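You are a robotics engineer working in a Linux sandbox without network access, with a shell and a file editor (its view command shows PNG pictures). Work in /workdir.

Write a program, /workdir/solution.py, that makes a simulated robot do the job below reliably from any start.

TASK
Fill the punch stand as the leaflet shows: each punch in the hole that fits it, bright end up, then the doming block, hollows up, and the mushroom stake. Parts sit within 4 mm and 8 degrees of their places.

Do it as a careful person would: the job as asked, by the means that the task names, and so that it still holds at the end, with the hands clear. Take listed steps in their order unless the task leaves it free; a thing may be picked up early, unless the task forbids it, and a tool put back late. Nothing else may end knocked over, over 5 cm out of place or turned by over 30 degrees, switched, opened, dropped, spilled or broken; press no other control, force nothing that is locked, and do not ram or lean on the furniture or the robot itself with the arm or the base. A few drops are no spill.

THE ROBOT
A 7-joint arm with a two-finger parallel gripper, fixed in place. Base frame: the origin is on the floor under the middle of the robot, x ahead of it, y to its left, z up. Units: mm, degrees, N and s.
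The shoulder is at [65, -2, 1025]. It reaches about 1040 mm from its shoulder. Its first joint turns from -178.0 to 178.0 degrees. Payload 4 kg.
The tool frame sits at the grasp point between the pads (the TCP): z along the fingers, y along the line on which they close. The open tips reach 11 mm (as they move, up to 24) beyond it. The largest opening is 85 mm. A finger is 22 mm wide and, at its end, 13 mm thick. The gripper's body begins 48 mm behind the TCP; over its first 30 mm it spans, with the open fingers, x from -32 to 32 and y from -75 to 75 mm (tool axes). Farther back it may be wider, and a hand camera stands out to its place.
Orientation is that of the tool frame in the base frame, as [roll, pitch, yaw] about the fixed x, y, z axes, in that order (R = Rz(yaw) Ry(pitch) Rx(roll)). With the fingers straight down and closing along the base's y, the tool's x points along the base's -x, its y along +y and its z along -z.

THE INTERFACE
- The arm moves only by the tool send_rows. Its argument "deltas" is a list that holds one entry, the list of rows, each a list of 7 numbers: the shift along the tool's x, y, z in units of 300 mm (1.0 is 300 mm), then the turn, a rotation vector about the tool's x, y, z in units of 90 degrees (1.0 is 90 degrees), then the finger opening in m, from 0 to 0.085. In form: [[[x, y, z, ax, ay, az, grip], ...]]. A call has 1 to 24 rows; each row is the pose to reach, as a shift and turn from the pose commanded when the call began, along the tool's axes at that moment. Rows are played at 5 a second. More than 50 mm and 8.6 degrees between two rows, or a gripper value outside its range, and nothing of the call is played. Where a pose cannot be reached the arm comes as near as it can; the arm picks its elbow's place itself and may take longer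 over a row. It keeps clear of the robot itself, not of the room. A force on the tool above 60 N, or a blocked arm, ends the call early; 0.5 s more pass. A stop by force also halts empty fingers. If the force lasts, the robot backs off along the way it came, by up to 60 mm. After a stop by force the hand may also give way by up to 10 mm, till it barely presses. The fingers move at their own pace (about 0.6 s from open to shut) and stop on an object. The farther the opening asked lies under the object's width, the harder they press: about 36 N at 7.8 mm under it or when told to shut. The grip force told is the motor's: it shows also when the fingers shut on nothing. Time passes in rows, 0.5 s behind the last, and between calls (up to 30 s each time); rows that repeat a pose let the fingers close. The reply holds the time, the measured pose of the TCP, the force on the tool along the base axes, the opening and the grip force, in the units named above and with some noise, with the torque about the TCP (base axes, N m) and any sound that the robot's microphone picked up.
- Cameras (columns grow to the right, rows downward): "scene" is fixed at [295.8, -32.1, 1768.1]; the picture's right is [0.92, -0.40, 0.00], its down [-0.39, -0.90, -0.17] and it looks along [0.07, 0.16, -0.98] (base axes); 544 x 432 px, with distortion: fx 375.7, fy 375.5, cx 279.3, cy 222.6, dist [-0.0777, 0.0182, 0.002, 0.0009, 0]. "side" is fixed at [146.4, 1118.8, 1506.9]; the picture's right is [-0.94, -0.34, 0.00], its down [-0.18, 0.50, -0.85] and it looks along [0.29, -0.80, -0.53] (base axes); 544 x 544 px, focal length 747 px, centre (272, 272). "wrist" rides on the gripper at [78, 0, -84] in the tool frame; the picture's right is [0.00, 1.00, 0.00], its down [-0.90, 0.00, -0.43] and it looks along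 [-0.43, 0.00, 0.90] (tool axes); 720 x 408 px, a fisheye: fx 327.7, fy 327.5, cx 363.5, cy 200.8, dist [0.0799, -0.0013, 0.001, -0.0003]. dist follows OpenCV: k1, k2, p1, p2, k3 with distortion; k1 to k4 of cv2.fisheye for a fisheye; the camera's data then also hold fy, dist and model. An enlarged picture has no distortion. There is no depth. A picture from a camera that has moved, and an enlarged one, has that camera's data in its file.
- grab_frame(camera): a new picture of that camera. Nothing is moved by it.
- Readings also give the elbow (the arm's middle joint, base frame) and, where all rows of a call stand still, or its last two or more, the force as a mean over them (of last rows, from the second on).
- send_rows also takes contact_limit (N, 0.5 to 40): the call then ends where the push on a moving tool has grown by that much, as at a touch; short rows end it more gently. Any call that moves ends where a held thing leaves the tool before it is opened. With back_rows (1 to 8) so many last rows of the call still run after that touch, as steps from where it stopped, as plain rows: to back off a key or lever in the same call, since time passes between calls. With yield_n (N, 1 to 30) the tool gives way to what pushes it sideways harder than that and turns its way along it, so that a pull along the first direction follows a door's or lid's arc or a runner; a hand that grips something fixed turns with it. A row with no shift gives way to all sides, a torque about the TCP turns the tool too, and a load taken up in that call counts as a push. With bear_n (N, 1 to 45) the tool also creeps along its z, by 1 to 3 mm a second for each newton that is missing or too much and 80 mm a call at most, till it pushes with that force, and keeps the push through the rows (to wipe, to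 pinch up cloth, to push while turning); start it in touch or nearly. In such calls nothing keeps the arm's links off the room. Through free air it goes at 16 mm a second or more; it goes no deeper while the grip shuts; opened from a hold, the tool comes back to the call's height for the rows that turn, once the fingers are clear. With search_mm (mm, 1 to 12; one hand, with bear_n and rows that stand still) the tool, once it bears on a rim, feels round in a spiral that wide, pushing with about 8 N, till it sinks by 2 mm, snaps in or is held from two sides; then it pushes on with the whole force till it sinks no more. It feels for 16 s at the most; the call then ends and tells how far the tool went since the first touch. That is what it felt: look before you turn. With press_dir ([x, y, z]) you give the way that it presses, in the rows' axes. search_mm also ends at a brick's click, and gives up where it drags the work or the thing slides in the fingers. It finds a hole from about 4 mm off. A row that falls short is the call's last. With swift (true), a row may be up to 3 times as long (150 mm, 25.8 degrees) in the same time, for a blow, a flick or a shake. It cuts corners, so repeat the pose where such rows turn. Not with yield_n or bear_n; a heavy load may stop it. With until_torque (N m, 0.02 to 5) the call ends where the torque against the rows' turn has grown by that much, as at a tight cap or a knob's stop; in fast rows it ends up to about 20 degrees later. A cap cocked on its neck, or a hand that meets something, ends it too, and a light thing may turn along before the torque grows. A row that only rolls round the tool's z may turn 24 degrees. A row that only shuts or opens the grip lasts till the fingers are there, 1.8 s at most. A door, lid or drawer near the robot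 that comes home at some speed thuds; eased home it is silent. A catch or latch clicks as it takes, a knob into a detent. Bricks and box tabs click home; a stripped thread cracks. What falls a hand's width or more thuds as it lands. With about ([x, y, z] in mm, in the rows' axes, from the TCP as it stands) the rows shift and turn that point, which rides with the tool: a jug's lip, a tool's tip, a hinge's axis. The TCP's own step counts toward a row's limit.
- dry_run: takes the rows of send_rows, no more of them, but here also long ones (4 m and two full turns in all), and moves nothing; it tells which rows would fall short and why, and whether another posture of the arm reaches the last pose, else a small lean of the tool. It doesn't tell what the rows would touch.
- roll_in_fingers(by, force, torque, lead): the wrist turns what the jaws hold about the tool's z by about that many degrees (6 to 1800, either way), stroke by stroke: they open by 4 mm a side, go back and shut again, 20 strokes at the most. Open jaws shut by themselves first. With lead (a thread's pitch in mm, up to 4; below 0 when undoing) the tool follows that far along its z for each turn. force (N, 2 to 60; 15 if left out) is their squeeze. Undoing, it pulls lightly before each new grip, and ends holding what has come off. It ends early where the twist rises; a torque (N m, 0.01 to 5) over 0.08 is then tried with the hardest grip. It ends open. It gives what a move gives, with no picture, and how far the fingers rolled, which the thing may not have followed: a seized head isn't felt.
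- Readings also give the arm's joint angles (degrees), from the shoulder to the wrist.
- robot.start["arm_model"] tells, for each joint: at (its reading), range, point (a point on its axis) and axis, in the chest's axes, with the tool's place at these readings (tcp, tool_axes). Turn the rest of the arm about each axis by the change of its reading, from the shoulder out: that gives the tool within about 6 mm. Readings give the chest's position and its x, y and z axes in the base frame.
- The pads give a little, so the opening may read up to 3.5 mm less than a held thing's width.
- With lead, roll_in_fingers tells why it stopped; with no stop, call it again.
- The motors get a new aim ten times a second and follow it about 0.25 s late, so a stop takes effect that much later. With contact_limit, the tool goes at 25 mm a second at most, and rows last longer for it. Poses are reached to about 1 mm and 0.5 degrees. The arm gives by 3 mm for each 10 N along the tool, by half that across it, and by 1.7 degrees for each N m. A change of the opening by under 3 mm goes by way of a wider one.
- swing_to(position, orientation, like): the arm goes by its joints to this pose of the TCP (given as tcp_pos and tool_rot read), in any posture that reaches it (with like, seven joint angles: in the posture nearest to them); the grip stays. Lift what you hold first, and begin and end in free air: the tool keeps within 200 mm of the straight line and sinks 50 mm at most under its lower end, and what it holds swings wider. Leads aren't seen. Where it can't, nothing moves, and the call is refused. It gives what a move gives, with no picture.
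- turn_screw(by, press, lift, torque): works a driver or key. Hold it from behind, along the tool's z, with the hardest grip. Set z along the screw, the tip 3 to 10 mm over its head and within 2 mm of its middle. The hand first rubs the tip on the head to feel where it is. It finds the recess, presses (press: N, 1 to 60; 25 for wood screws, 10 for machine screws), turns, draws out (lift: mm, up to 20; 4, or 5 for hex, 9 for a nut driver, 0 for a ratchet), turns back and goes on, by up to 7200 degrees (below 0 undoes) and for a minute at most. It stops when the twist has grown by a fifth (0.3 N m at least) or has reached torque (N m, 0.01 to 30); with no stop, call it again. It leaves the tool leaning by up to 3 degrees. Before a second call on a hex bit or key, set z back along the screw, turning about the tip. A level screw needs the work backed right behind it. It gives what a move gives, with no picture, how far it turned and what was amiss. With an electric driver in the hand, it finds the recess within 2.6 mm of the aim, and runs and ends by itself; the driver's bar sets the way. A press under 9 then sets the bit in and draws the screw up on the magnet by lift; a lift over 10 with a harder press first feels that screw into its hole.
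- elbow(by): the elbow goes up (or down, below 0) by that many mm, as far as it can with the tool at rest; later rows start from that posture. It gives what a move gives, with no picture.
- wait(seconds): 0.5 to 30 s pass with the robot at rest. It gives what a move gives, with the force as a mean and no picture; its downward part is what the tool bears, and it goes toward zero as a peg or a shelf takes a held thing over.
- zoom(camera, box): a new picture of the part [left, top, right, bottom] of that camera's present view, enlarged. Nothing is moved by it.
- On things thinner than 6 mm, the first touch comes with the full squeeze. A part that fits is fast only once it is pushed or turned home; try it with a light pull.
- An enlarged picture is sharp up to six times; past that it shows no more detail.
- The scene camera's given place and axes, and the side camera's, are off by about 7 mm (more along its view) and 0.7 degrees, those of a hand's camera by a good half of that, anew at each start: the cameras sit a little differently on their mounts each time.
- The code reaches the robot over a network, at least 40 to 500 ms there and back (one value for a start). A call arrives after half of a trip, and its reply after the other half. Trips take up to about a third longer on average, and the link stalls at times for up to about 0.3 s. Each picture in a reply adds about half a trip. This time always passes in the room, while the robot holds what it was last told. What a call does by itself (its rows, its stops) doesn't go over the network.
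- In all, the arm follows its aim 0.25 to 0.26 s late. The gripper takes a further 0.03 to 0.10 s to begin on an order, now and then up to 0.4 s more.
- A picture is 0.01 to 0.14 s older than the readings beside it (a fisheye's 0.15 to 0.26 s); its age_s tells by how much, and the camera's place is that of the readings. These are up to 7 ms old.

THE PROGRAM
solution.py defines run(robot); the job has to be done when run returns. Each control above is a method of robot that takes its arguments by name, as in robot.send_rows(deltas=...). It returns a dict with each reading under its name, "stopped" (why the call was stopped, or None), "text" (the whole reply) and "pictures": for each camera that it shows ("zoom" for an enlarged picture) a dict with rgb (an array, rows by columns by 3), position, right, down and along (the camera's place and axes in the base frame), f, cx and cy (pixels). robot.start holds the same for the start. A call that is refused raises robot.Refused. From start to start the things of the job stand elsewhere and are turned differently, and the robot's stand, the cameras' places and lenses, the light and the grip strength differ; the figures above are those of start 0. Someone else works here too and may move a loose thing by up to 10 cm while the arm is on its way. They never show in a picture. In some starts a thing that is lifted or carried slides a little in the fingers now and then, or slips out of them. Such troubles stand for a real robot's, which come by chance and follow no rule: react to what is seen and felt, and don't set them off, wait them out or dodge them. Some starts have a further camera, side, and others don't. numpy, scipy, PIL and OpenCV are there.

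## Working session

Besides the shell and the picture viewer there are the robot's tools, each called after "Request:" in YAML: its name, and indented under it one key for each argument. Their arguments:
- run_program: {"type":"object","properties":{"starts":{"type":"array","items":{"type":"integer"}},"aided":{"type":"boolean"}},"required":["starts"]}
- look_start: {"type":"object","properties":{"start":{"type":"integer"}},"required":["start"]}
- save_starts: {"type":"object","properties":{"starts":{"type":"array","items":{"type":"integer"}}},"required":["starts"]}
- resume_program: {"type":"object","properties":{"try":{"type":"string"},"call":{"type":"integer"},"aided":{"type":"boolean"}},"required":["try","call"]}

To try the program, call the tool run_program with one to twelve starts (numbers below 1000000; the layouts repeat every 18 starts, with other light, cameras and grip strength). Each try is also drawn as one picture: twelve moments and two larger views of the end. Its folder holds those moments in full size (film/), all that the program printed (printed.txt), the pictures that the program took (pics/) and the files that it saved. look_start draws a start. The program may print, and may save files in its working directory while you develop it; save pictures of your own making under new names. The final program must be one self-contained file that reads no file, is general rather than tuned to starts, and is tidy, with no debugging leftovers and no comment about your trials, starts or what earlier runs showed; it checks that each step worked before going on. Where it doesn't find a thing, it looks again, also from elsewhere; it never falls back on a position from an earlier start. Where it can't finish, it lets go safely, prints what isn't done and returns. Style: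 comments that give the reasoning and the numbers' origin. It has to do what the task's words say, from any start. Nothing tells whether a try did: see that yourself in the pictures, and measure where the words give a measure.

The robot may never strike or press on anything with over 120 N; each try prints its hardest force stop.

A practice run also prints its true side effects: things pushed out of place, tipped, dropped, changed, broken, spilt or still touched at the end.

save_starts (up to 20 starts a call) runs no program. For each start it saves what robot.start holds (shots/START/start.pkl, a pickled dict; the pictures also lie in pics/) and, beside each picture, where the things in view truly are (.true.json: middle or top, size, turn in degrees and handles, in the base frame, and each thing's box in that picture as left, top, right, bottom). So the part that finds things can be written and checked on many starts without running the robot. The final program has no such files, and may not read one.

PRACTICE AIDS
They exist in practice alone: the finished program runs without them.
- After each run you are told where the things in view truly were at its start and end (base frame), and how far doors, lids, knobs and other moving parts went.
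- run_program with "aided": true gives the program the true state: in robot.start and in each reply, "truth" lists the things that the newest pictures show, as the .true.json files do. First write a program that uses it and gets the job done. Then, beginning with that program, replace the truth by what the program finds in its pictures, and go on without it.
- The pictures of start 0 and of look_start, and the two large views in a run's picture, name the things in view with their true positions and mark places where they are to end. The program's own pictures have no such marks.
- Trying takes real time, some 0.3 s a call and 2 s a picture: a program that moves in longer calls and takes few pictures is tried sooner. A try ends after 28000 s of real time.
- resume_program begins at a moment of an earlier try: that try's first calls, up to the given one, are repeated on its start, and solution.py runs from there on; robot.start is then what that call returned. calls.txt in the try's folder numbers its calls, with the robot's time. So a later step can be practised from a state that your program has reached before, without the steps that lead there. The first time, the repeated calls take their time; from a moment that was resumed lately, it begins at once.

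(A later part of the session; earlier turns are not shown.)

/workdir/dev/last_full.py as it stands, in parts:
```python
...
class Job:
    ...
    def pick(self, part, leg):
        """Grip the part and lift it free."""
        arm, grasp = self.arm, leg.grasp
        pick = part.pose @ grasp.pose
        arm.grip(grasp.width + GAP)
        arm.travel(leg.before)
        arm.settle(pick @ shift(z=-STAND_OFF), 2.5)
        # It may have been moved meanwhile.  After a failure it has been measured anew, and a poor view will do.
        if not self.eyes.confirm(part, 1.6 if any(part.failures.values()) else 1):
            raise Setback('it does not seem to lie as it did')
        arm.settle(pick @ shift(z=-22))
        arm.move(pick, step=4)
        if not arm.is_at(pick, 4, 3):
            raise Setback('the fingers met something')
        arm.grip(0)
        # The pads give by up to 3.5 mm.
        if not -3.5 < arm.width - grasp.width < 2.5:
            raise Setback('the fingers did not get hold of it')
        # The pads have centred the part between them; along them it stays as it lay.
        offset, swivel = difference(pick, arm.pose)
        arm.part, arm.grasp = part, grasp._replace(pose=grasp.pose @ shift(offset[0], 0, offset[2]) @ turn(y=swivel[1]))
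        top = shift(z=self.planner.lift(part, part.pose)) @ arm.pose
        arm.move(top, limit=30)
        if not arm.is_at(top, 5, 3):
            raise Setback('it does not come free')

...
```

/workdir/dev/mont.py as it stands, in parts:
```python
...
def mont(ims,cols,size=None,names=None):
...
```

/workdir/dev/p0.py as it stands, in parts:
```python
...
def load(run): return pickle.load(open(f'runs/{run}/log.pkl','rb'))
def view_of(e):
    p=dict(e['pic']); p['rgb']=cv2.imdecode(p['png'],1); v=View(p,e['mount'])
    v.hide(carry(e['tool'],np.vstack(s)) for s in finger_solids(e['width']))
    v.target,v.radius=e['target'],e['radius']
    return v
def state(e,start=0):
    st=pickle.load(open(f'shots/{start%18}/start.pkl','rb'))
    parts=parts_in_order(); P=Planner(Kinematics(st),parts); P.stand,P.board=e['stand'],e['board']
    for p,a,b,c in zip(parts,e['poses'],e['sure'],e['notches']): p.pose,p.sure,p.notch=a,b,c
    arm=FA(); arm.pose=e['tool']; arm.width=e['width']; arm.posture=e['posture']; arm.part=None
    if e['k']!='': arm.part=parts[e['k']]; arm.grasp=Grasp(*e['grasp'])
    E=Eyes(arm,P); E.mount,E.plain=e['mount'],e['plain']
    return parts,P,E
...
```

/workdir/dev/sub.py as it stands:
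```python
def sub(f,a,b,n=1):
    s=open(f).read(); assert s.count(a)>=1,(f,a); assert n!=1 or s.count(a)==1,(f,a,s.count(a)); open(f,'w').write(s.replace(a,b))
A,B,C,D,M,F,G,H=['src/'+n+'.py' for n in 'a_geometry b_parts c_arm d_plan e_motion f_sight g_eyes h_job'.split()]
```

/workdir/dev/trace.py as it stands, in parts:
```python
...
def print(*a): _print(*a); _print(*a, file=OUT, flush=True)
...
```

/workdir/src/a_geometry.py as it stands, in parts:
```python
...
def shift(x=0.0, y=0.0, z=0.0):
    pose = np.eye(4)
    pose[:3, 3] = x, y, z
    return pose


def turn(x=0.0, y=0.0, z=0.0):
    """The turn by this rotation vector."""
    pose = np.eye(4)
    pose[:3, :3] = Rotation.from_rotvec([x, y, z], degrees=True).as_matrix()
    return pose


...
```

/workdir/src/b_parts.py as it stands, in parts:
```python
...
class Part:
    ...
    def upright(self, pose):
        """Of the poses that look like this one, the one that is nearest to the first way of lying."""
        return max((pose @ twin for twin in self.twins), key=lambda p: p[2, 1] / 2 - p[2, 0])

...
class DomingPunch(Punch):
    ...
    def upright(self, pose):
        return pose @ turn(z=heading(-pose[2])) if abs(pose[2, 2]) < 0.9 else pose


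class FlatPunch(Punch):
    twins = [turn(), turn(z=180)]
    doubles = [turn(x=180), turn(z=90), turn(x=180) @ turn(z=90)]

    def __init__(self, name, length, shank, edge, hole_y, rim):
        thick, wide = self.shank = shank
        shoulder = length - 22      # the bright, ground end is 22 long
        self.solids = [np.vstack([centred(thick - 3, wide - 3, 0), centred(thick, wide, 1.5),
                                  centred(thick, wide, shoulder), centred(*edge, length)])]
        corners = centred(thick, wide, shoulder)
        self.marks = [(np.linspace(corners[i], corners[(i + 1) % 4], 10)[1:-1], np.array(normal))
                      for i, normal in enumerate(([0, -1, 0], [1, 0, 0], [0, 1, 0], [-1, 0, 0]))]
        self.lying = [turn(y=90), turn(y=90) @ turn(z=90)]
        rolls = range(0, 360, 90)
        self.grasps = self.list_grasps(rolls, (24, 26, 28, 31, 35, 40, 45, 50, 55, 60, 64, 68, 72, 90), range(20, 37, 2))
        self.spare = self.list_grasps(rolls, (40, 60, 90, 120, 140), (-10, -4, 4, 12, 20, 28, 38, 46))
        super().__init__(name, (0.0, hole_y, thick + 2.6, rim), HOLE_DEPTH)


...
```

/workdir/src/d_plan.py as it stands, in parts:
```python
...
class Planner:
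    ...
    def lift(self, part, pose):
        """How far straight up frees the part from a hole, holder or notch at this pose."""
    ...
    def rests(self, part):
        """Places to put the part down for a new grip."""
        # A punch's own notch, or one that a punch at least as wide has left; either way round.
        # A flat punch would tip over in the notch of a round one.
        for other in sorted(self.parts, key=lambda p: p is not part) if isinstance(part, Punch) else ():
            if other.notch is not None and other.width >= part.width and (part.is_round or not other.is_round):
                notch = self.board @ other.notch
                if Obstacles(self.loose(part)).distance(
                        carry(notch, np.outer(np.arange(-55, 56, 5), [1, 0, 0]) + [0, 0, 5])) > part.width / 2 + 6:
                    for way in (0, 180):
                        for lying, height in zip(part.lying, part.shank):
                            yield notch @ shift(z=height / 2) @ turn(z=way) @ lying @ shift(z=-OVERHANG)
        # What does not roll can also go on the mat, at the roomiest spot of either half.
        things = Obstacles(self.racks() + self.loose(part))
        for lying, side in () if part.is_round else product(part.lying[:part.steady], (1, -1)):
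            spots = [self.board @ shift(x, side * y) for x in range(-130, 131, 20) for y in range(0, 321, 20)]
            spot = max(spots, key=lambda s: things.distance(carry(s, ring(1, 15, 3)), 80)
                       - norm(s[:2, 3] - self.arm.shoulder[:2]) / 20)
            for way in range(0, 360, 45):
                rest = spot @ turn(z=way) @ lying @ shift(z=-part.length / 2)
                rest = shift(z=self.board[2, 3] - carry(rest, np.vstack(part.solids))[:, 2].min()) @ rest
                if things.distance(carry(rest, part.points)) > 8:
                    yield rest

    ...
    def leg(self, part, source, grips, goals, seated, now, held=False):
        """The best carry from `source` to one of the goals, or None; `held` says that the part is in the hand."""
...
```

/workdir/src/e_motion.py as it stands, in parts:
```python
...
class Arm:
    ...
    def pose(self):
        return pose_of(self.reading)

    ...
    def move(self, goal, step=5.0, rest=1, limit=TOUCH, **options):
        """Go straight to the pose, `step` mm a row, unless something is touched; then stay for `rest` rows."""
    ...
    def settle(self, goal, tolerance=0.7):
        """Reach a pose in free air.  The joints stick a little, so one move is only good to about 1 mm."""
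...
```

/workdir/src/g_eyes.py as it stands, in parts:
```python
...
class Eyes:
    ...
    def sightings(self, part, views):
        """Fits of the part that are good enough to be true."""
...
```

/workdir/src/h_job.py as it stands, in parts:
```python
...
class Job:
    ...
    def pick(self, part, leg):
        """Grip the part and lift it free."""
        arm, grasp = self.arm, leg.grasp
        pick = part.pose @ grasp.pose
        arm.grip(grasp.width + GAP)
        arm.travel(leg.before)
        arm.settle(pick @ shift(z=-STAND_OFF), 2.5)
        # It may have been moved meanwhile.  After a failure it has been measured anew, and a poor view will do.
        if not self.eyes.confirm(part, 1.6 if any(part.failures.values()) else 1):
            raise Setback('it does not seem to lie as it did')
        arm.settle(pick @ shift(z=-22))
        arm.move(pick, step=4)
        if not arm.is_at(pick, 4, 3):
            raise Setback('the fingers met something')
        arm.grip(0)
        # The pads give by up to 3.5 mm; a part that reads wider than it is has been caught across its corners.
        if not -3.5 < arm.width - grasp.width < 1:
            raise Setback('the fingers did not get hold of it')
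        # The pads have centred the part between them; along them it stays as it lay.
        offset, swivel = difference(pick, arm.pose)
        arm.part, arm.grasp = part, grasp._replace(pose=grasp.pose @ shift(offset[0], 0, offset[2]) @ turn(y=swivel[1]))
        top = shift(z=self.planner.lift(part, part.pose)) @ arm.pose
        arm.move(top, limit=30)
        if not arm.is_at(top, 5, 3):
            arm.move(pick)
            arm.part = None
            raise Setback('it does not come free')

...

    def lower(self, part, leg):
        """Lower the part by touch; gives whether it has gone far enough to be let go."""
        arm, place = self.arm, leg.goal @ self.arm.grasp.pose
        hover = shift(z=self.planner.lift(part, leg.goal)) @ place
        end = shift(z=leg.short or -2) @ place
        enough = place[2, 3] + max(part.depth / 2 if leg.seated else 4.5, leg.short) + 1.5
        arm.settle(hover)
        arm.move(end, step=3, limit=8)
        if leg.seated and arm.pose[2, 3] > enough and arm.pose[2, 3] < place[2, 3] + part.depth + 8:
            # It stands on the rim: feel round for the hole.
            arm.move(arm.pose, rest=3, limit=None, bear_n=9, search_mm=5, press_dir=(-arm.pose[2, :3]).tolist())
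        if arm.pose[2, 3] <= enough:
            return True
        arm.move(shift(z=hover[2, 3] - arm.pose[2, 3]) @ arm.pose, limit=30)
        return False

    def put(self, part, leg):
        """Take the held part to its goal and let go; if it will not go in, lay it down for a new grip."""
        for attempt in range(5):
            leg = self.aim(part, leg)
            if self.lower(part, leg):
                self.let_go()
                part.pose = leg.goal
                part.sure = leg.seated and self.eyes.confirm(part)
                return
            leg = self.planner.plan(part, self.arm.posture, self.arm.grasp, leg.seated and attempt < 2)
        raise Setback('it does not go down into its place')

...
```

```bash
cd /workdir && export OMP_NUM_THREADS=1 OPENBLAS_NUM_THREADS=1 && grep -A22 '== start 0' /tmp/k2a.txt | cut -c1-150;  grep -A20 '== start 13' /tmp/k2b.txt | cut -c1-150; sed 's#src/#bak/src_1325/#' dev/k2.py > /tmp/k2old.py; python3 /tmp/k2old.py 0 13 | cut -c1-150 | grep 'wide\|slim\|broad\|=='; cat dev/truth.py
```

```text
== start 0 [477. 102.]
   tiny d seat (0, 68, False, False) [12. 34.] 0.4 sh 6.0 az -60 [ 33.  53.  10.  69. -18.  80. -19.] [  60.   62.   10.   85.   52.   79. -146.] 1.4
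   small  seat (0, 68, False, False) [12. 34.] 0.4 sh 10.0 az 80 [-30.  27.  17. 127. 113. -25. 106.] [-19.  55.   3. 107. 106. -74. -18.] 1.2
   medium seat (0, 68, False, False) [12. 34.] 0.4 sh 6.0 az 80 [ 48.  66.  32.  42. 140. -97. 154.] [-14.  58.  21. 103. 105. -91. -16.] 1.0
   big do seat (0, 72, False, False) [13. 40.] 0.0 sh 0.0 az 60 [ -1.  24.  32. 133. 114. -24.  91.] [-34.  56.   7. 115.  99. -79.  -8.] 0.8
   narrow seat (0, 35, False, False) [ 1. 30.] 0.8 sh 6.0 az 0 [ 73.  50.  -8. 118.  94.  59.  15.] [  29.   27.  -15.  133.  105.   30. -140.] 1.0
   wide l REST (0, 90, False, 30) [16. 41.] 0.0 sh 0.0 az 180 [ -4.  29.  11. 114.  -8.  38.  20.] [  -0.   34.   16.  116.  -17.   32. -152.] 8.0
   wide l REST (0, 120, False, 28, 'spare') [ 1. 38.] 0.6 sh 2.0 az 135 [  12.   57.   42.   74.  -23.   89. -150.] [ 18.  68.   9.  45. -34.  86. 130
   wide l seat (0, 24, True, False) [-6. 34.] 2.8 sh 0.0 az 0 [  58.   74.  -10.   63.   69.   89. -141.] [  2.  25. -33. 128.  74.  26.  84.] 0.9
   slim p REST (0, 120, False, 46, 'spare') [-3. 56.] 4.6 sh 0.0 az 180 [-43.  25.  -3. 137.  72. -19. -34.] [ -13.   68.   18.   44.   -5.   96. -155
   slim p REST (0, 90, False, 30) [ 2. 41.] 2.0 sh 0.0 az 0 [ -20.   43.    7.   84.   -6.   53. -151.] [-20.  46.   7.  86.  -7.  48.  29.] 16.1
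   slim p REST (0, 90, False, 30) [ 2. 41.] 2.0 sh 0.0 az -90 [-22.  43.   4.  85.  -3.  52.  27.] [  31.   55.    3.   67.   -3.   59. -118.] 15.5
   broad  REST (0, 90, False, 30) [16. 41.] 0.0 sh 0.0 az 180 [ 44.  40.   6.  90.  -5.  50. -36.] [ 40.  44.  -1.  92.   1.  44. 138.] 1.5
   broad  seat (0, 26, True, False) [-2. 29.] 2.4 sh 4.0 az 0 [ 75.  58.  -9. 126. -80. -72.  -2.] [ -29.   27.  -45.  135.  -83.  -22. -100.] 0.8
   doming seat (0, 0, False) [0. 7.] 0.0 sh 4.0 az 0 [ 36.  72.  17.  20. -16.  88. -23.] [ 36.  30.  18. 114. -15.  39.  -8.] 0.4
   mushro seat (180, 0, True) [ 0. 62.] 0.0 sh 0.0 az 180 [-10.  40.   7.  77.  -5.  63.  17.] [ 12.  20.   7. 115.  -3.  45.  -4.] 0.9
== start 1 [527. 202.]
   tiny d seat (0, 68, False, False) [12. 34.] 0.4 sh 6.0 az -60 [ 36.  68.  12.  34. -22.  98. -29.] [  62.   73.   15.   54.   45.   90. -128.] 0.8
   small  seat (0, 68, False, False) [12. 34.] 0.4 sh 10.0 az 80 [ -2.  27.  28. 130. 102. -22.  99.] [ -4.  57.   5. 102.  94. -72. -23.] 0.9
   medium REST (0, 90, False, 26) [16. 37.] 0.3 sh 0.0 az 180 [ 46.  65. -14.  37.  13.  79. -55.] [ 47.  67. -11.  40.  10.  74. 126.] 1.7
   medium seat (0, 72, False, False) [10. 38.] 0.3 sh 2.0 az 80 [ 54.  54. -11.  64.  30.  57. 105.] [-29.  63. -22.  99. -66.  59. 152.] 1.2
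   big do seat (0, 72, False, False) [13. 40.] 0.0 sh 0.0 az 60 [-42.  34. -50. 127.  70.  26. 118.] [-33.  58. -15. 116.  89. -59.  -7.] 0.8
   narrow seat (0, 50, False, False) [ 3. 34.] 0.5 sh 4.0 az 0 [  66.   49.   -4.   92. -114.  -45. -120.] [ 56.  39.   3. 123. -69. -39.  21.] 1.6
== start 13 [427. 202.]
   tiny d seat (0, 68, False, False) [12. 34.] 0.4 sh 6.0 az -40 [ 41.  54.   5.  65. -17.  79. -31.] [  73.   59.    6.   92.   60.   75. -150.] 2.5
   small  seat (0, 72, True, False) [13. 34.] 1.2 sh 6.0 az 120 [-82.  53. -83. 138.  85.  48. -59.] [-25.  76. -45.  77. -19.  75. -54.] 0.3
   medium seat (0, 68, False, False) [12. 34.] 0.4 sh 8.0 az 120 [ 45.  74. -15.  22.  -2.  99. -51.] [-14.  64. -11.  79. -40.  88. 146.] 0.6
   big do REST (0, 90, False, 30) [16. 41.] 0.0 sh 0.0 az 0 [  10.   24.   20.  124.  -14.   34. -160.] [  8.  29.  18. 126. -19.  27.  24.] 1.9
   big do seat (0, 72, False, False) [13. 38.] 0.1 sh 2.0 az 80 [  6.  36.  16. 102.  -8.  60.  13.] [-53.  66. -39. 113. -47.  46. 151.] 1.0
   narrow seat (0, 40, False, False) [ 2. 33.] 0.6 sh 4.0 az 0 [ 78.  52. -11.  99.  77.  61.  35.] [  56.   31.   -8.  128.   91.   39. -146.] 1.4
   wide l seat (0, 45, True, False) [ 2. 36.] 1.0 sh 2.0 az 0 [-15.  66. -37.  67.  21. 101. 158.] [ 22.  46. -56. 137. 103.  77.  26.] 1.5
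   slim p REST (0, 90, False, 28) [13. 39.] 0.1 sh 0.0 az 180 [ -5.  24.  11. 123.  -8.  33.  21.] [  -6.   30.   10.  125.  -11.   26. -156.] 7.4
   slim p REST (0, 120, False, 46, 'spare') [-3. 56.] 4.6 sh 4.0 az -90 [   6.   46.   24.   90.  -10.   77. -159.] [  10.   42.    8.  107.   40.   4
   slim p REST (0, 90, False, 30) [ 2. 41.] 2.0 sh 0.0 az 0 [-19.  35.  -6. 101.   5.  43. -80.] [-18.  39.  -4. 103.   4.  38.  11.] 15.3
   broad  REST (0, 90, False, 30) [16. 41.] 0.0 sh 0.0 az 180 [ 52.  44.   1.  81.  -0.  54. -52.] [ 53.  47.   1.  83.  -1.  49. 129.] 1.5
   broad  seat (0, 24, True, False) [-2. 28.] 2.4 sh 4.0 az 0 [ 89.  61.  -3. 107. -95. -70.  13.] [ -17.   34.  -62.  136.  -92.  -43. -113.] 0.8
   doming seat (0, 0, False) [0. 7.] 0.0 sh 4.0 az 0 [ 59.  74.  21.  18. -20.  89.  42.] [ 55.  31.  23. 112. -18.  40. -21.] 0.3
   mushro seat (90, 0, True) [ 0. 62.] 0.0 sh 0.0 az 90 [ -6.  33.  -4.  91.   3.  56. -89.] [  21.   18.   -4.  118.    2.   44. -117.] 0.9
== start 14 [ 551. -195.]
   tiny d seat (0, 72, False, False) [13. 34.] 0.4 sh 6.0 az -40 [-12.  67.  -6.  34.  -4.  93. -35.] [  10.   67.   -7.   76.   77.   85. -144.] 0.4
   small  seat (0, 68, False, False) [ 9. 34.] 0.7 sh 10.0 az 80 [-44.  28.  29. 127. 106. -23.  92.] [-49.  58.   5.  99.  94. -72. -26.] 1.2
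   medium REST (0, 90, False, 26) [16. 37.] 0.3 sh 0.0 az 180 [ 10.  69.  26.  29. 156. -85. 137.] [ 11.  71.  27.  32. 154. -81. -42.] 1.7
   medium seat (0, 72, False, False) [10. 38.] 0.3 sh 2.0 az 80 [  8.  56. -12.  59.  30.  59. 107.] [-67.  61. -12.  96. -72.  66. 153.] 1.3
   big do seat (0, 72, False, False) [13. 40.] 0.0 sh 0.0 az 60 [-84.  35. -48. 124.  68.  27. 120.] [-75.  58. -14. 113.  88. -60.  -9.] 1.1
== start 0 [477. 102.]
   wide l REST (0, 72, False, False) [ 7. 38.] 0.1 sh 0.0 az 0 [-0. 42. 14. 90. -6. 67. 16.] [ 64.  45.  13.  92.  11.  35. 116.] 4.4
   wide l seat (0, 28, False, False) [-4. 39.] 1.4 sh 0.0 az 0 [ 86.  56.   3. 109.  87.  60.  17.] [   7.   24.  -28.  131.   86.   25. -111.] 0.9
   slim p REST (0, 90, False, 28) [13. 39.] 0.1 sh 0.0 az 180 [-21.  32.   5. 108.  -4.  41.  29.] [ 48.  50.   1.  76.  -1.  54. 133.] 4.1
   slim p seat (0, 24, True, False) [-2. 26.] 2.9 sh 6.0 az 0 [ 84.  60.  -0. 108. -90. -66.  13.] [ -23.   33.  -54.  131.  -93.  -34. -100.] 0.8
   broad  REST (0, 90, False, 30) [16. 41.] 0.0 sh 0.0 az 180 [ 44.  40.   6.  90.  -5.  50. -36.] [ 40.  44.  -1.  92.   1.  44. 138.] 1.6
   broad  seat (0, 26, True, False) [-2. 29.] 2.4 sh 4.0 az 0 [ 75.  58.  -9. 126. -80. -72.  -2.] [ -29.   27.  -45.  135.  -83.  -22. -100.] 0.8
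== start 13 [427. 202.]
   wide l seat (0, 45, True, False) [ 2. 36.] 1.0 sh 2.0 az 0 [-15.  66. -37.  67.  21. 101. 158.] [ 22.  46. -56. 137. 103.  77.  26.] 1.2
   slim p REST (0, 72, False, False) [10. 36.] 0.3 sh 0.0 az 0 [  0.  37.  15. 102.  -6.  60.  17.] [ 73.  52.  14.  76.   7.  45. 110.] 4.1
   slim p seat (0, 26, True, False) [-2. 27.] 2.9 sh 8.0 az 0 [  87.   64.   -5.   88. -100.  -71.   30.] [  25.   23.  -20.  133. -100.  -25. -117.] 
   broad  REST (0, 90, False, 30) [16. 41.] 0.0 sh 0.0 az 180 [ 44.  45. -14.  81.  12.  55. -61.] [ 45.  48. -12.  83.  11.  50. 119.] 1.6
   broad  seat (0, 24, True, False) [-2. 28.] 2.4 sh 4.0 az 0 [ 89.  61.  -3. 107. -95. -70.  13.] [ -15.   31.  -58.  136.  -93.  -39. -113.] 1.0
import json
def truth_of(i):
    d={}
    for c in ['scene','side','wrist']:
        for t in json.load(open(f'/workdir/shots/{i}/pics/000_{c}.true.json'))['things']: d[t['name']]=t
    return d
def true_pose(part,t):
    c=np.array(t['centre'])
    if isinstance(part,Punch):
        if t['tilt']>45:
            if abs(c[2]-759-part.shank[0]/2)<1.1: c[2]=759+part.shank[0]/2
            return shift(*c)@turn(z=t['yaw']+90)@turn(y=90)@shift(z=-part.length/2)
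    return shift(*c)@turn(z=t['yaw']+90)@shift(z=-part.length/2)
def true_stand(d):
    yaw=d['tiny doming punch']['yaw']+90
    return shift(*d['mushroom stake']['centre'][:2],790)@turn(z=yaw)@shift(-120,230)

def notch_of(p,board):
    if not isinstance(p,Punch): return None
    y=carry(inv(board),p.middle(p.pose))[1]
    return shift(RACKS[int(y<0),0],y,NOTCH_HEIGHT)
```

```bash
cd /workdir && export OMP_NUM_THREADS=1 OPENBLAS_NUM_THREADS=1 && grep -h 'PLAN slim\|PLAN wide' -A7 runs/010_start41/printed.txt | cut -c1-170 | grep -v 'stand ok\|lifted' | head -40; python3 - <<'E'
exec(open('dev/p0.py').read())
L=load('010_start41')
print([(i,e['tag']) for i,e in enumerate(L) if 28<i<50])
parts,P,E=state(L[20]); print([(p.name[:8],None if p.notch is None else p.notch[:3,3]) for p in parts])
ims=[cv2.imdecode(L[i]['pic']['png'],1)[...,::-1] for i in (39,40,41,44)]
cv2.imwrite('v/a.png',mont([np.ascontiguousarray(i) for i in ims],2,640,['39','40','41','44']))
E
```

```text
 536.9 PLAN wide liner REST (0, 90, False, 30) tip [ 8. 41.] cost 0.0 short 0.0 [ -5.  33.   9. 103.  -8.  44.  18.] [ -23.   41.    7.   96.   -6.   44. -147.] 5 s
 559.6   confirm #30 ok 0.98 116 [ 0.4 -0.8 -0.1] [ 0.2 -0.4  0. ] err [-0.   0.7  0.3] tilt 90 yaw -90.0
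 585.9   grasp #31 1 q0 0.93 best 0.93 [-0.2 -0.2 -0.4] [-0.   0.2 -0.2] w 12.8 err [ 0.1 -0.1  0. ] t -> err [ 0.   0.1 -0.3] tilt 90 yaw 90.0
 590.9   lowered True short 0.0 left [0.7 0.3 0.3] F [-0.1, 0.1, 2.3]
 618.2 recognise #32 [ 490.7 -226.   769.9] 18 fits 1 s
          wide liner [(198, 0.91, 117), (198, 0.91, 117)] at [ 491.6 -225.4  765.6] board [ -61.  -327.7   20.9] axis [-1. -0. -0.] sure True err [-0.4  0.6  0.6] tilt 90
 618.2 PLAN wide liner seat (0, 24, True, False) tip [-0.  28.5] cost 1.4 short 10.0 [-92.  71. -29. 141.  52. -52.  43.] [ -0.  31. -32. 119.  70.  27.  93.] 1 s
 636.3   confirm #34 ok 0.87 90 [0.5 0.9 0.4] [-0.  -0.  -0.1] err [-0.4  0.6  0.6] tilt 90 yaw 90.0
 662.2   grasp #35 1 q0 0.91 best 0.91 [-0.1 -0.4 -0.1] [-0.1 -0.2  0. ] w 12.6 err [-0.6  0.2  0.2] t -> err [-0.6  0.6  0.1] tilt 0 yaw -90.0
 671.6   lowered True short 10.0 left [ 0.1  0.4 10.6] F [-0.6, -0.1, -1.2]
 678.3   confirm #36 ok 0.88 68 [ 0.1 -0.4  0.1] [0.1 0.1 0.1] err [-1.3  0.3 -0. ] tilt 0 yaw -90.0
 678.3 PLAN slim planisher REST (0, 90, False, 30) tip [13. 41.] cost 0.0 short 0.0 [-24.  36.  -6. 100.  10.  44.  12.] [ -24.   41.    6.   96.   -6.   42. -147.] 4 s
 696.4   confirm #37 ok 0.98 118 [ 0.7 -0.7 -0.2] [-0.  -0.4  0.1] err [-0.6  0.4  0.1] tilt 90 yaw -90.0
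 725.4   grasp #38 1 q0 0.82 best 0.82 [ 1.4 -0.3  0.3] [-0.1 -0.5 -0.2] w 15.8 err [-0.2 -0.2 -0.7] t -> err [ 1.   0.1 -0.4] tilt 90 yaw 90.0
 731.7   stop send_rows stopped in row 10: the force on the tool changed by as much as was asked; the commanded pose now lies on the r [494.4, -226.4, 778.5] F [-0.3, 0.4
 731.7   lowered True short 0.0 left [0.2 0.1 4.1] F [-0.3, 0.4, 0.4]
 758.9 recognise #39 [ 493.2 -226.   769.9] 42 fits 5 s
          slim planish [(130, 0.73, 94), (128, 0.71, 92)] at [ 492.3 -225.7  764.9] board [ -60.3 -328.1   20.3] axis [-1. -0.  0.] sure True err [ 0.3  0.3 -0.1] tilt 90
 758.9 PLAN slim planisher seat (0, 35, False, False) tip [ 1.  30.3] cost 1.1 short 6.0 [ -80.   52.  -21.  138. -123.   43.   13.] [  1.  28. -22. 134. -54. -24.  41.] 
 780.4   confirm #41 ok 0.74 22 [-0.3 -0.2 -0.2] [-0.2  0.4 -0. ] err [ 0.3  0.3 -0.1] tilt 90 yaw 91.0
 806.1   grasp #42 85 q0 0.25 best 0.65 [ 0. -0.  0.] [-0.  0. -0.] w 17.2 err [-0.  -0.2  0.2] t -> err [-0.  -0.2  0.2] tilt 0 yaw -68.0
 811.9   stop send_rows stopped in row 8: the force on the tool changed by as much as was asked; the commanded pose now lies on the ro [514.2, 88.4, 839.0] F [1.5, 0.0, 1
 825.9   stop send_rows stopped in row 4: it sank and bears again, or is held from two sides; the commanded pose is now the measured o [511.6, 86.8, 816.1] F [0.0, 0.2, 0
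 825.9   lowered True short 4.0 left [-2.1 -1.4  1.4] F [0.0, 0.2, 0.8]
[(29, 'confirm'), (30, 'confirm'), (31, 'aim'), (32, 'inspect'), (33, 'inspect'), (34, 'confirm'), (35, 'aim'), (36, 'confirm'), (37, 'confirm'), (38, 'aim'), (39, 'inspect'), (40, 'inspect'), (41, 'confirm'), (42, 'aim'), (43, 'confirm'), (44, 'confirm'), (45, 'aim'), (46, 'inspect'), (47, 'inspect'), (48, 'confirm'), (49, 'aim')]
[('tiny dom', array([-54.2, 181.7,  14. ])), ('small do', array([ -55.9, -328.4,   14. ])), ('medium d', array([-54.2, 325.5,  14. ])), ('big domi', array([ -55.9, -232.7,   14. ])), ('narrow l', array([-54.2, 278.9,  14. ])), ('wide lin', array([ -55.9, -182.7,   14. ])), ('slim pla', array([ -55.9, -279. ,   14. ])), ('broad pl', array([-54.2, 230.8,  14. ])), ('doming b', None), ('mushroom', None)]
```

View /workdir/v/a.png

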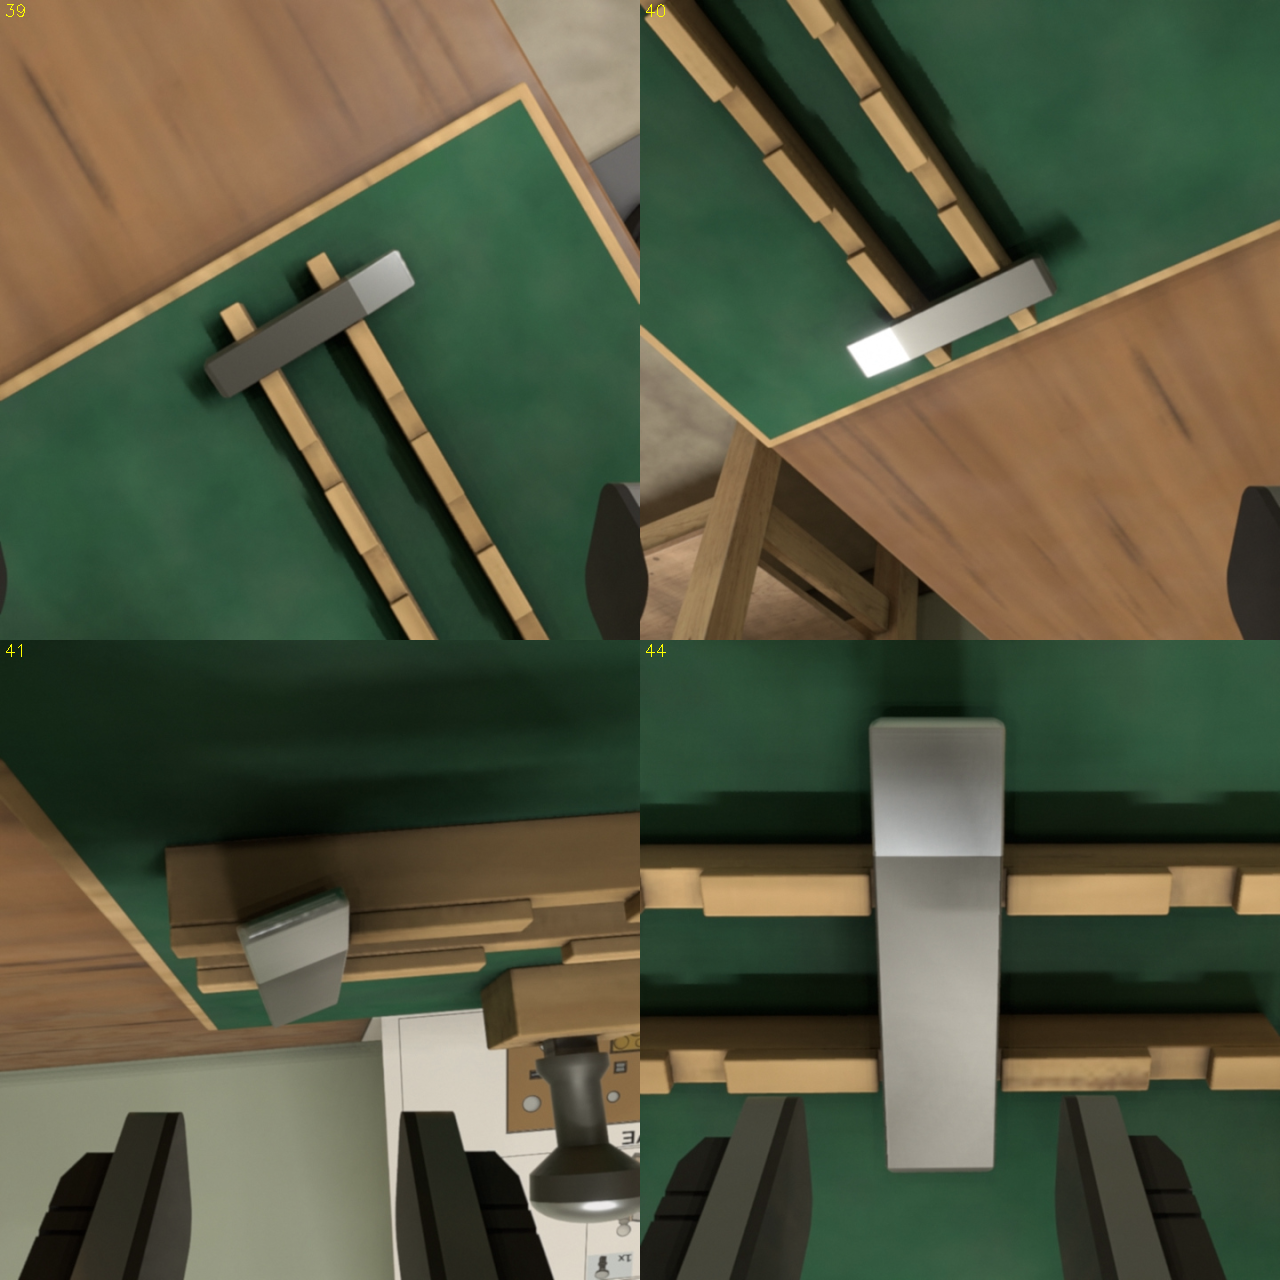

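```bash
cd /workdir && export OMP_NUM_THREADS=1 OPENBLAS_NUM_THREADS=1 && python3 - <<'E'
exec(open('dev/sub.py').read())
sub(D,"""        # A punch's own notch, or one that a punch at least as wide has left; either way round.
        # A flat punch would tip over in the notch of a round one.
""","""        # A punch's own notch, or one that a shank at least as wide has left; either way round.
""")
sub(D,"if other.notch is not None and other.width >= part.width and (part.is_round or not other.is_round):","if other.notch is not None and other.shank[1] >= part.shank[1]:")
sub(H,"""        # The pads give by up to 3.5 mm; a part that reads wider than it is has been caught across its corners.
        if not -3.5 < arm.width - grasp.width < 1:""","""        # The pads give by up to 3.5 mm.
        if not -3.5 < arm.width - grasp.width < 2.5:""")
sub(B,"    doubles = [turn(x=180), turn(z=90), turn(x=180) @ turn(z=90)]\n","    # The last two are canted, with one side in a notch and the other on the rail.\n    doubles = [turn(x=180), turn(z=90), turn(x=180) @ turn(z=90), turn(z=18), turn(z=-18)]\n")
s=open(H).read(); i=s.index("    def lower("); j=s.index("    def put(")
s=s[:i]+'''    def lower(self, part, leg):
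        """Lower the part by touch; gives whether it has gone far enough to be let go."""
        arm, place = self.arm, leg.goal @ self.arm.grasp.pose
        hover = shift(z=self.planner.lift(part, leg.goal)) @ place
        # Heights of the TCP: with the part well inside its hole or notch, and standing on the rim.
        inside = place[2, 3] + max(part.depth / 2 if leg.seated else 1, leg.short) + 1.5
        rim = place[2, 3] + (part.depth if leg.seated else 0)
        arm.settle(hover)
        arm.move(shift(z=leg.short or -2) @ place, step=3, limit=8)
        if inside < arm.pose[2, 3] < rim + 8:
            arm.move(arm.pose, rest=3, limit=None, bear_n=9, search_mm=5, press_dir=(-arm.pose[2, :3]).tolist())
        # A rest need not be met exactly, as the part is looked at anew there.
        if arm.pose[2, 3] <= inside + (0 if leg.seated else 4):
            return True
        arm.move(shift(z=hover[2, 3] - arm.pose[2, 3]) @ arm.pose, limit=30)
        return False

'''+s[j:]
open(H,'w').write(s)
E
grep -h -A4 'PLAN.*REST' runs/010*/printed.txt runs/008_start18/printed.txt | grep 'PLAN\|lowered' | cut -c8-90 | awk '/PLAN/{n=$2; next}{print n,$0}' | cut -c1-70; cat dev/r1.py; python3 - <<'E'
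exec(open('dev/p0.py').read())
L=load('010_start41')
parts,P,E=state(L[40]); p=parts[6]
ms=E.sightings(p,[view_of(L[39]),view_of(L[40])])
for m in sorted(ms,key=lambda m:-m.score)[:4]: print(round(m.score),m.quality.round(2),P.board[:3,:3].T@p.upright(m.pose)[:3,1]*57.3)
E
```

```text
medium   lowered True short 0.0 left [0.4 0.6 0.2] F [-0.9, 0.9, 2.0]
broad   lowered True short 2.0 left [-0.6 -0.9  1.5] F [-0.3, -0.7, -1
slim   lowered True short 4.0 left [-0.1 -0.   4. ] F [-0.5, -0.7, 0.0
medium   lowered True short 0.0 left [0.4 0.3 0. ] F [0.0, 1.3, 3.0]
slim   lowered True short 0.0 left [-0.   0.3  0.6] F [-0.6, 1.2, 2.2]
doming   lowered True short 0.0 left [1.  0.5 0.1] F [-0.2, -0.1, -1.8
wide   lowered True short 0.0 left [0.7 0.3 0.3] F [-0.1, 0.1, 2.3]
medium   lowered True short 0.0 left [0.4 0.3 0.3] F [-0.5, -2.0, 2.8]
wide   lowered True short 0.0 left [ 0.5 -0.   0.7] F [-0.6, -0.6, 3.3
doming   lowered True short 0.0 left [0.6 0.4 0.6] F [0.3, -1.0, 0.8]
slim   lowered True short 2.0 left [ 0.5 -0.5  2. ] F [0.4, 0.4, 0.1]
broad   lowered True short 0.0 left [ 0.4 -1.6  0.5] F [1.2, -1.1, 2.7
wide   lowered True short 2.0 left [-0.8  0.1  1.4] F [0.4, 0.4, -1.1]
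# replay recognise calls
exec(open('dev/p0.py').read())
for run in sys.argv[1:]:
    L=load(run); i=0
    while i<len(L)-1:
        if L[i]['tag']!='inspect': i+=1; continue
        e=L[i+1]; parts,P,E=state(e); views=[view_of(L[i]),view_of(e)]; T={t['name']:t for x in (L[i],e) for t in x['truth']}
        wanted=[p for p in parts if not p.sure]
        if i<10: wanted=[p for p in wanted if isinstance(p,Punch)]
        if i>60 and "18" in run and not 150<i<175 and i%16>1: i+=2; continue
        got={}; old=E.sightings
        def sg(p,v): got[p]=old(p,v); return got[p]
        E.sightings=sg; t=time.time(); found=E.recognise(views,wanted)
        print(run,i,round(time.time()-t),'s')
        for p in wanted:
            ms=sorted(got[p],key=lambda m:-m.score); t=T.get(p.name)
            if p in found:
                rest=[m for m in ms if not any(p.is_near(m.pose@w,ms[0].pose,6,15) for w in p.twins)]
                print('   ',p.name[:10],round(ms[0].score),round(ms[0].quality,2),round(ms[0].support),'next',[(round(m.score),round(float(m.quality),2),difference(ms[0].pose,m.pose)[1].round()) for m in rest[:1]],p.sure,'seat' if P.is_seated(p) else '',(p.middle(p.pose)-t['centre'],round(heading(p.pose[:3,2])-90-t['yaw'])%360 if 45<t['tilt']<135 else 'tilt %d'%t['tilt']) if t else 'NOT IN VIEW')
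            elif t and norm(np.array(t['centre'][:2])-views[0].target[:2])<130: print('   ',p.name[:10],'MISSED',t['centre'],t['tilt'])
        i+=2
158 0.81 [  0.5 -55.9  12.7]
158 0.81 [  0.5 -55.9  12.7]
135 0.73 [  0.7 -55.3 -14.9]
130 0.73 [  0.6 -56.8  -7.2]
```

```bash
cd /workdir && export OMP_NUM_THREADS=1 OPENBLAS_NUM_THREADS=1 && (python3 dev/k2.py 0 1 2 3 4 5 7 > /tmp/k2a.txt 2>&1 &  python3 dev/k2.py 8 10 11 13 14 16 17 > /tmp/k2b.txt 2>&1; wait); cat /tmp/k2a.txt /tmp/k2b.txt | grep '==\|REST\|FAIL\|Error' | cut -c1-50 | awk '/==/{printf "\n%s: ",$3; next}{printf "%s-%s ",$1,$2}'; cat src/*.py dev/trace.py > solution.py
```

```text
0: wide-l slim-p broad-REST 
1: medium-REST slim-p broad-REST 
2: medium-REST slim-p broad-REST doming-REST 
3: wide-l slim-p broad-REST 
4: small-REST medium-REST big-do broad-REST doming-REST 
5: wide-l slim-p broad-REST 
7: medium-REST wide-l slim-p broad-REST doming-REST 
8: medium-REST slim-p broad-REST doming-REST 
10: medium-REST wide-l slim-p doming-REST 
11: medium-REST broad-REST 
13: big-do slim-p broad-REST 
14: medium-REST slim-p broad-REST 
16: wide-l slim-p broad-REST doming-REST 
17: wide-l slim-p broad-REST 
```

Request:
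run_program:
  starts: [49,54,57,58,61,62]
  aided: true

```text
start 49: the program ran to its end; ended at 1629 s after 676 calls; force stops 0; side effects: none; picture: runs/011_start49/film.png
truly, at the start (base frame, mm): medium doming punch middle [407.0, 528.0, 767.0], turned -90.0 degrees; narrow liner middle [394.0, 481.0, 763.0], turned 90.0 degrees; broad planisher middle [402.0, 433.0, 763.0], turned -90.0 degrees; tiny doming punch middle [403.0, 384.0, 764.0], turned -90.0 degrees; wide liner middle [402.0, 19.0, 765.0], turned -90.0 degrees; big doming punch middle [389.0, -31.0, 769.0], turned 90.0 degrees; slim planisher middle [400.0, -77.0, 762.0], turned -90.0 degrees; small doming punch middle [389.0, -126.0, 765.0], turned 90.0 degrees; doming block middle [459.0, 599.0, 743.0], turned 5.0 degrees; mushroom stake middle [547.0, -28.0, 791.0], turned -90.0 degrees; punch stand middle [427.0, 202.0, 767.0], turned -90.0 degrees; green work board middle [452.0, 202.0, 749.0], turned -90.0 degrees; leaflet middle [760.0, 212.0, 863.0], turned -88.0 degrees
truly, at the end (base frame, mm): medium doming punch middle [474.0, 178.0, 810.0], turned 1.0 degrees; narrow liner middle [427.0, 292.0, 806.0], turned -89.0 degrees; broad planisher middle [428.0, 127.0, 809.0], turned -90.0 degrees; tiny doming punch middle [474.0, 287.0, 806.0], turned -117.0 degrees; wide liner middle [428.0, 242.0, 809.0], turned -90.0 degrees; big doming punch middle [474.0, 117.0, 813.0], turned -22.0 degrees; slim planisher middle [428.0, 187.0, 806.0], turned -90.0 degrees; small doming punch middle [474.0, 234.0, 808.0], turned 19.0 degrees; doming block middle [378.0, 254.0, 793.0], turned -90.0 degrees; mushroom stake middle [378.0, 147.0, 806.0], turned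 -90.0 degrees; punch stand middle [427.0, 202.0, 767.0], turned -90.0 degrees; green work board middle [452.0, 202.0, 749.0], turned -90.0 degrees
The stand is filled.

start 54: the program ran to its end; ended at 999 s after 470 calls; force stops 0; side effects: none; picture: runs/011_start54/film.png
truly, at the start (base frame, mm): medium doming punch middle [457.0, 427.0, 767.0], turned -90.0 degrees; narrow liner middle [445.0, 381.0, 763.0], turned 90.0 degrees; broad planisher middle [452.0, 333.0, 763.0], turned -90.0 degrees; tiny doming punch middle [453.0, 284.0, 764.0], turned -90.0 degrees; wide liner middle [452.0, -81.0, 765.0], turned -90.0 degrees; big doming punch middle [439.0, -131.0, 769.0], turned 90.0 degrees; slim planisher middle [450.0, -177.0, 762.0], turned -90.0 degrees; small doming punch middle [439.0, -226.0, 765.0], turned 90.0 degrees; doming block middle [653.0, 399.0, 758.0], turned -82.0 degrees; mushroom stake middle [597.0, -128.0, 791.0], turned -90.0 degrees; punch stand middle [477.0, 102.0, 767.0], turned -90.0 degrees; green work board middle [502.0, 102.0, 749.0], turned -90.0 degrees; leaflet middle [822.0, 90.0, 863.0], turned -90.0 degrees
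truly, at the end (base frame, mm): medium doming punch middle [524.0, 77.0, 810.0], turned 1.0 degrees; narrow liner middle [477.0, 193.0, 806.0], turned -91.0 degrees; broad planisher middle [478.0, 27.0, 809.0], turned -90.0 degrees; tiny doming punch middle [524.0, 187.0, 806.0], turned -140.0 degrees; wide liner middle [478.0, 143.0, 809.0], turned -90.0 degrees; big doming punch middle [524.0, 17.0, 813.0], turned -41.0 degrees; slim planisher middle [478.0, 87.0, 806.0], turned -90.0 degrees; small doming punch middle [524.0, 134.0, 808.0], turned -21.0 degrees; doming block middle [429.0, 154.0, 793.0], turned -90.0 degrees; mushroom stake middle [428.0, 47.0, 806.0], turned -90.0 degrees; punch stand middle [477.0, 102.0, 767.0], turned -90.0 degrees; green work board middle [502.0, 102.0, 749.0], turned -90.0 degrees
The stand is filled.

start 57: the program ran to its end; ended at 1444 s after 634 calls; force stops 0; side effects: none; picture: runs/011_start57/film.png
truly, at the start (base frame, mm): medium doming punch middle [457.0, 378.0, 767.0], turned -90.0 degrees; narrow liner middle [444.0, 331.0, 763.0], turned 90.0 degrees; broad planisher middle [452.0, 283.0, 763.0], turned -90.0 degrees; tiny doming punch middle [453.0, 234.0, 764.0], turned -90.0 degrees; wide liner middle [452.0, -131.0, 765.0], turned -90.0 degrees; big doming punch middle [439.0, -181.0, 769.0], turned 90.0 degrees; slim planisher middle [450.0, -227.0, 762.0], turned -90.0 degrees; small doming punch middle [439.0, -276.0, 765.0], turned 90.0 degrees; doming block middle [348.0, 334.0, 758.0], turned 166.0 degrees; mushroom stake middle [597.0, -178.0, 791.0], turned -90.0 degrees; punch stand middle [477.0, 52.0, 767.0], turned -90.0 degrees; green work board middle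 [502.0, 52.0, 749.0], turned -90.0 degrees; leaflet middle [819.0, 32.0, 863.0], turned -92.0 degrees
truly, at the end (base frame, mm): medium doming punch middle [524.0, 27.0, 810.0], turned 1.0 degrees; narrow liner middle [478.0, 143.0, 806.0], turned -90.0 degrees; broad planisher middle [478.0, -23.0, 809.0], turned -90.0 degrees; tiny doming punch middle [524.0, 137.0, 806.0], turned -140.0 degrees; wide liner middle [478.0, 92.0, 809.0], turned -90.0 degrees; big doming punch middle [525.0, -33.0, 813.0], turned -42.0 degrees; slim planisher middle [560.0, -270.0, 748.0], turned 136.0 degrees; small doming punch middle [523.0, 84.0, 808.0], turned -41.0 degrees; doming block middle [427.0, 104.0, 793.0], turned -90.0 degrees; mushroom stake middle [428.0, -3.0, 806.0], turned -90.0 degrees; punch stand middle [477.0, 52.0, 767.0], turned -90.0 degrees; green work board middle [502.0, 52.0, 749.0], turned -90.0 degrees
slim planisher: it slipped out of the fingers
slim planisher: the arm cannot take it anywhere from where it is
slim planisher: the arm cannot take it anywhere from where it is
slim planisher: the arm cannot take it anywhere from where it is
slim planisher: the arm cannot take it anywhere from where it is
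doming block: it slipped out of the fingers
slim planisher: the arm cannot take it anywhere from where it is
slim planisher: the arm cannot take it anywhere from where it is
Not in place: slim planisher

start 58: the program ran to its end; ended at 458 s after 179 calls; force stops 0; side effects: none; picture: runs/011_start58/film.png
truly, at the start (base frame, mm): medium doming punch middle [357.0, 628.0, 767.0], turned -90.0 degrees; narrow liner middle [344.0, 581.0, 763.0], turned 90.0 degrees; broad planisher middle [352.0, 533.0, 763.0], turned -90.0 degrees; tiny doming punch middle [353.0, 484.0, 764.0], turned -90.0 degrees; wide liner middle [352.0, 119.0, 765.0], turned -90.0 degrees; big doming punch middle [339.0, 69.0, 769.0], turned 90.0 degrees; slim planisher middle [349.0, 23.0, 762.0], turned -90.0 degrees; small doming punch middle [339.0, -26.0, 765.0], turned 90.0 degrees; doming block middle [555.0, 588.0, 758.0], turned 72.0 degrees; mushroom stake middle [497.0, 72.0, 791.0], turned -90.0 degrees; punch stand middle [377.0, 302.0, 767.0], turned -90.0 degrees
truly, at the end (base frame, mm): medium doming punch middle [357.0, 628.0, 767.0], turned -90.0 degrees; narrow liner middle [344.0, 581.0, 763.0], turned 90.0 degrees; broad planisher middle [352.0, 533.0, 763.0], turned -90.0 degrees; tiny doming punch middle [424.0, 387.0, 806.0], turned -119.0 degrees; wide liner middle [352.0, 119.0, 765.0], turned -90.0 degrees; big doming punch middle [339.0, 69.0, 769.0], turned 90.0 degrees; slim planisher middle [349.0, 23.0, 762.0], turned -90.0 degrees; small doming punch middle [423.0, 335.0, 808.0], turned 38.0 degrees; doming block middle [555.0, 588.0, 758.0], turned 72.0 degrees; mushroom stake middle [497.0, 72.0, 791.0], turned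 -90.0 degrees; leaflet middle [724.0, 334.0, 863.0], turned -91.0 degrees; green work board middle [402.0, 302.0, 749.0], turned -90.0 degrees; punch stand middle [377.0, 302.0, 767.0], turned -90.0 degrees
o free way for the arm
wide liner: there is no free way for the arm
slim planisher: there is no free way for the arm
broad planisher: there is no free way for the arm
there is no free way for the arm
tiny doming punch: there is no free way for the arm
small doming punch: there is no free way for the arm
medium doming punch: there is no free way for the arm
big doming punch: there is no free way for the arm
narrow liner: there is no free way for the arm
wide liner: there is no free way for the arm
slim planisher: there is no free way for the arm
broad planisher: there is no free way for the arm
there is no free way for the arm
tiny doming punch: there is no free way for the arm
small doming punch: there is no free way for the arm
medium doming punch: there is no free way for the arm
big doming punch: there is no free way for the arm
narrow liner: there is no free way for the arm
wide liner: there is no free way for the arm
slim planisher: there is no free way for the arm
broad planisher: there is no free way for the arm
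doming block: there is no free way for the arm
doming block: there is no free way for the arm
mushroom stake: there is no free way for the arm
mushroom stake: there is no free way for the arm
there is no free way for the arm
tiny doming punch: there is no free way for the arm
small doming punch: there is no free way for the arm
medium doming punch: there is no free way for the arm
big doming punch: there is no free way for the arm
narrow liner: there is no free way for the arm
wide liner: there is no free way for the arm
slim planisher: there is no free way for the arm
broad planisher: there is no free way for the arm
doming block: there is no free way for the arm
mushroom stake: there is no free way for the arm
there is no free way for the arm
tiny doming punch: there is no free way for the arm
small doming punch: there is no free way for the arm
medium doming punch: there is no free way for the arm
big doming punch: there is no free way for the arm
narrow liner: there is no free way for the arm
wide liner: there is no free way for the arm
slim planisher: there is no free way for the arm
broad planisher: there is no free way for the arm
doming block: there is no free way for the arm
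mushroom stake: there is no free way for the arm
there is no free way for the arm
Not in place: tiny doming punch, small doming punch, medium doming punch, big doming punch, narrow liner, wide liner, slim planisher, broad planisher, doming block, mushroom stake

start 61: the program ran to its end; ended at 1019 s after 529 calls; force stops 0; side effects: none; picture: runs/011_start61/film.png
truly, at the start (base frame, mm): medium doming punch middle [557.0, 427.0, 767.0], turned -90.0 degrees; narrow liner middle [545.0, 381.0, 763.0], turned 90.0 degrees; broad planisher middle [552.0, 333.0, 763.0], turned -90.0 degrees; tiny doming punch middle [553.0, 284.0, 764.0], turned -90.0 degrees; wide liner middle [552.0, -81.0, 765.0], turned -90.0 degrees; big doming punch middle [539.0, -131.0, 769.0], turned 90.0 degrees; slim planisher middle [550.0, -177.0, 762.0], turned -90.0 degrees; small doming punch middle [539.0, -226.0, 765.0], turned 90.0 degrees; doming block middle [724.0, 421.0, 758.0], turned -38.0 degrees; mushroom stake middle [697.0, -128.0, 791.0], turned -90.0 degrees; punch stand middle [577.0, 102.0, 767.0], turned -90.0 degrees
truly, at the end (base frame, mm): medium doming punch middle [624.0, 77.0, 810.0], turned 1.0 degrees; narrow liner middle [578.0, 192.0, 806.0], turned -90.0 degrees; broad planisher middle [577.0, 27.0, 809.0], turned -90.0 degrees; tiny doming punch middle [624.0, 187.0, 806.0], turned -135.0 degrees; wide liner middle [577.0, 142.0, 809.0], turned -90.0 degrees; big doming punch middle [624.0, 17.0, 813.0], turned -41.0 degrees; slim planisher middle [578.0, 87.0, 806.0], turned -90.0 degrees; small doming punch middle [625.0, 134.0, 808.0], turned -42.0 degrees; doming block middle [527.0, 153.0, 793.0],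 turned -90.0 degrees; mushroom stake middle [528.0, 46.0, 806.0], turned -90.0 degrees; punch stand middle [577.0, 102.0, 767.0], turned -90.0 degrees; green work board middle [602.0, 102.0, 749.0], turned -90.0 degrees; leaflet middle [916.0, 117.0, 863.0], turned -89.0 degrees
The stand is filled.

start 62: the program ran to its end; ended at 1022 s after 505 calls; force stops 0; side effects: none; picture: runs/011_start62/film.png
truly, at the start (base frame, mm): medium doming punch middle [607.0, 428.0, 767.0], turned -90.0 degrees; narrow liner middle [594.0, 381.0, 763.0], turned 90.0 degrees; broad planisher middle [602.0, 333.0, 763.0], turned -90.0 degrees; tiny doming punch middle [603.0, 284.0, 764.0], turned -90.0 degrees; wide liner middle [602.0, -81.0, 765.0], turned -90.0 degrees; big doming punch middle [589.0, -131.0, 769.0], turned 90.0 degrees; slim planisher middle [600.0, -177.0, 762.0], turned -90.0 degrees; small doming punch middle [589.0, -226.0, 765.0], turned 90.0 degrees; doming block middle [758.0, 372.0, 758.0], turned 9.0 degrees; mushroom stake middle [747.0, -128.0, 791.0], turned -90.0 degrees
truly, at the end (base frame, mm): medium doming punch middle [674.0, 78.0, 810.0], turned 1.0 degrees; narrow liner middle [627.0, 192.0, 806.0], turned -90.0 degrees; broad planisher middle [628.0, 27.0, 809.0], turned -90.0 degrees; tiny doming punch middle [674.0, 187.0, 806.0], turned -139.0 degrees; wide liner middle [628.0, 143.0, 809.0], turned -90.0 degrees; big doming punch middle [674.0, 18.0, 813.0], turned -41.0 degrees; slim planisher middle [628.0, 87.0, 806.0], turned -90.0 degrees; small doming punch middle [674.0, 135.0, 808.0], turned -62.0 degrees; doming block middle [578.0, 154.0, 793.0], turned -90.0 degrees; mushroom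 stake middle [577.0, 47.0, 806.0], turned -90.0 degrees; punch stand middle [627.0, 102.0, 767.0], turned -90.0 degrees; green work board middle [652.0, 102.0, 749.0], turned -90.0 degrees; leaflet middle [961.0, 34.0, 863.0], turned -93.0 degrees
broad planisher: it slipped out of the fingers
The stand is filled.
```

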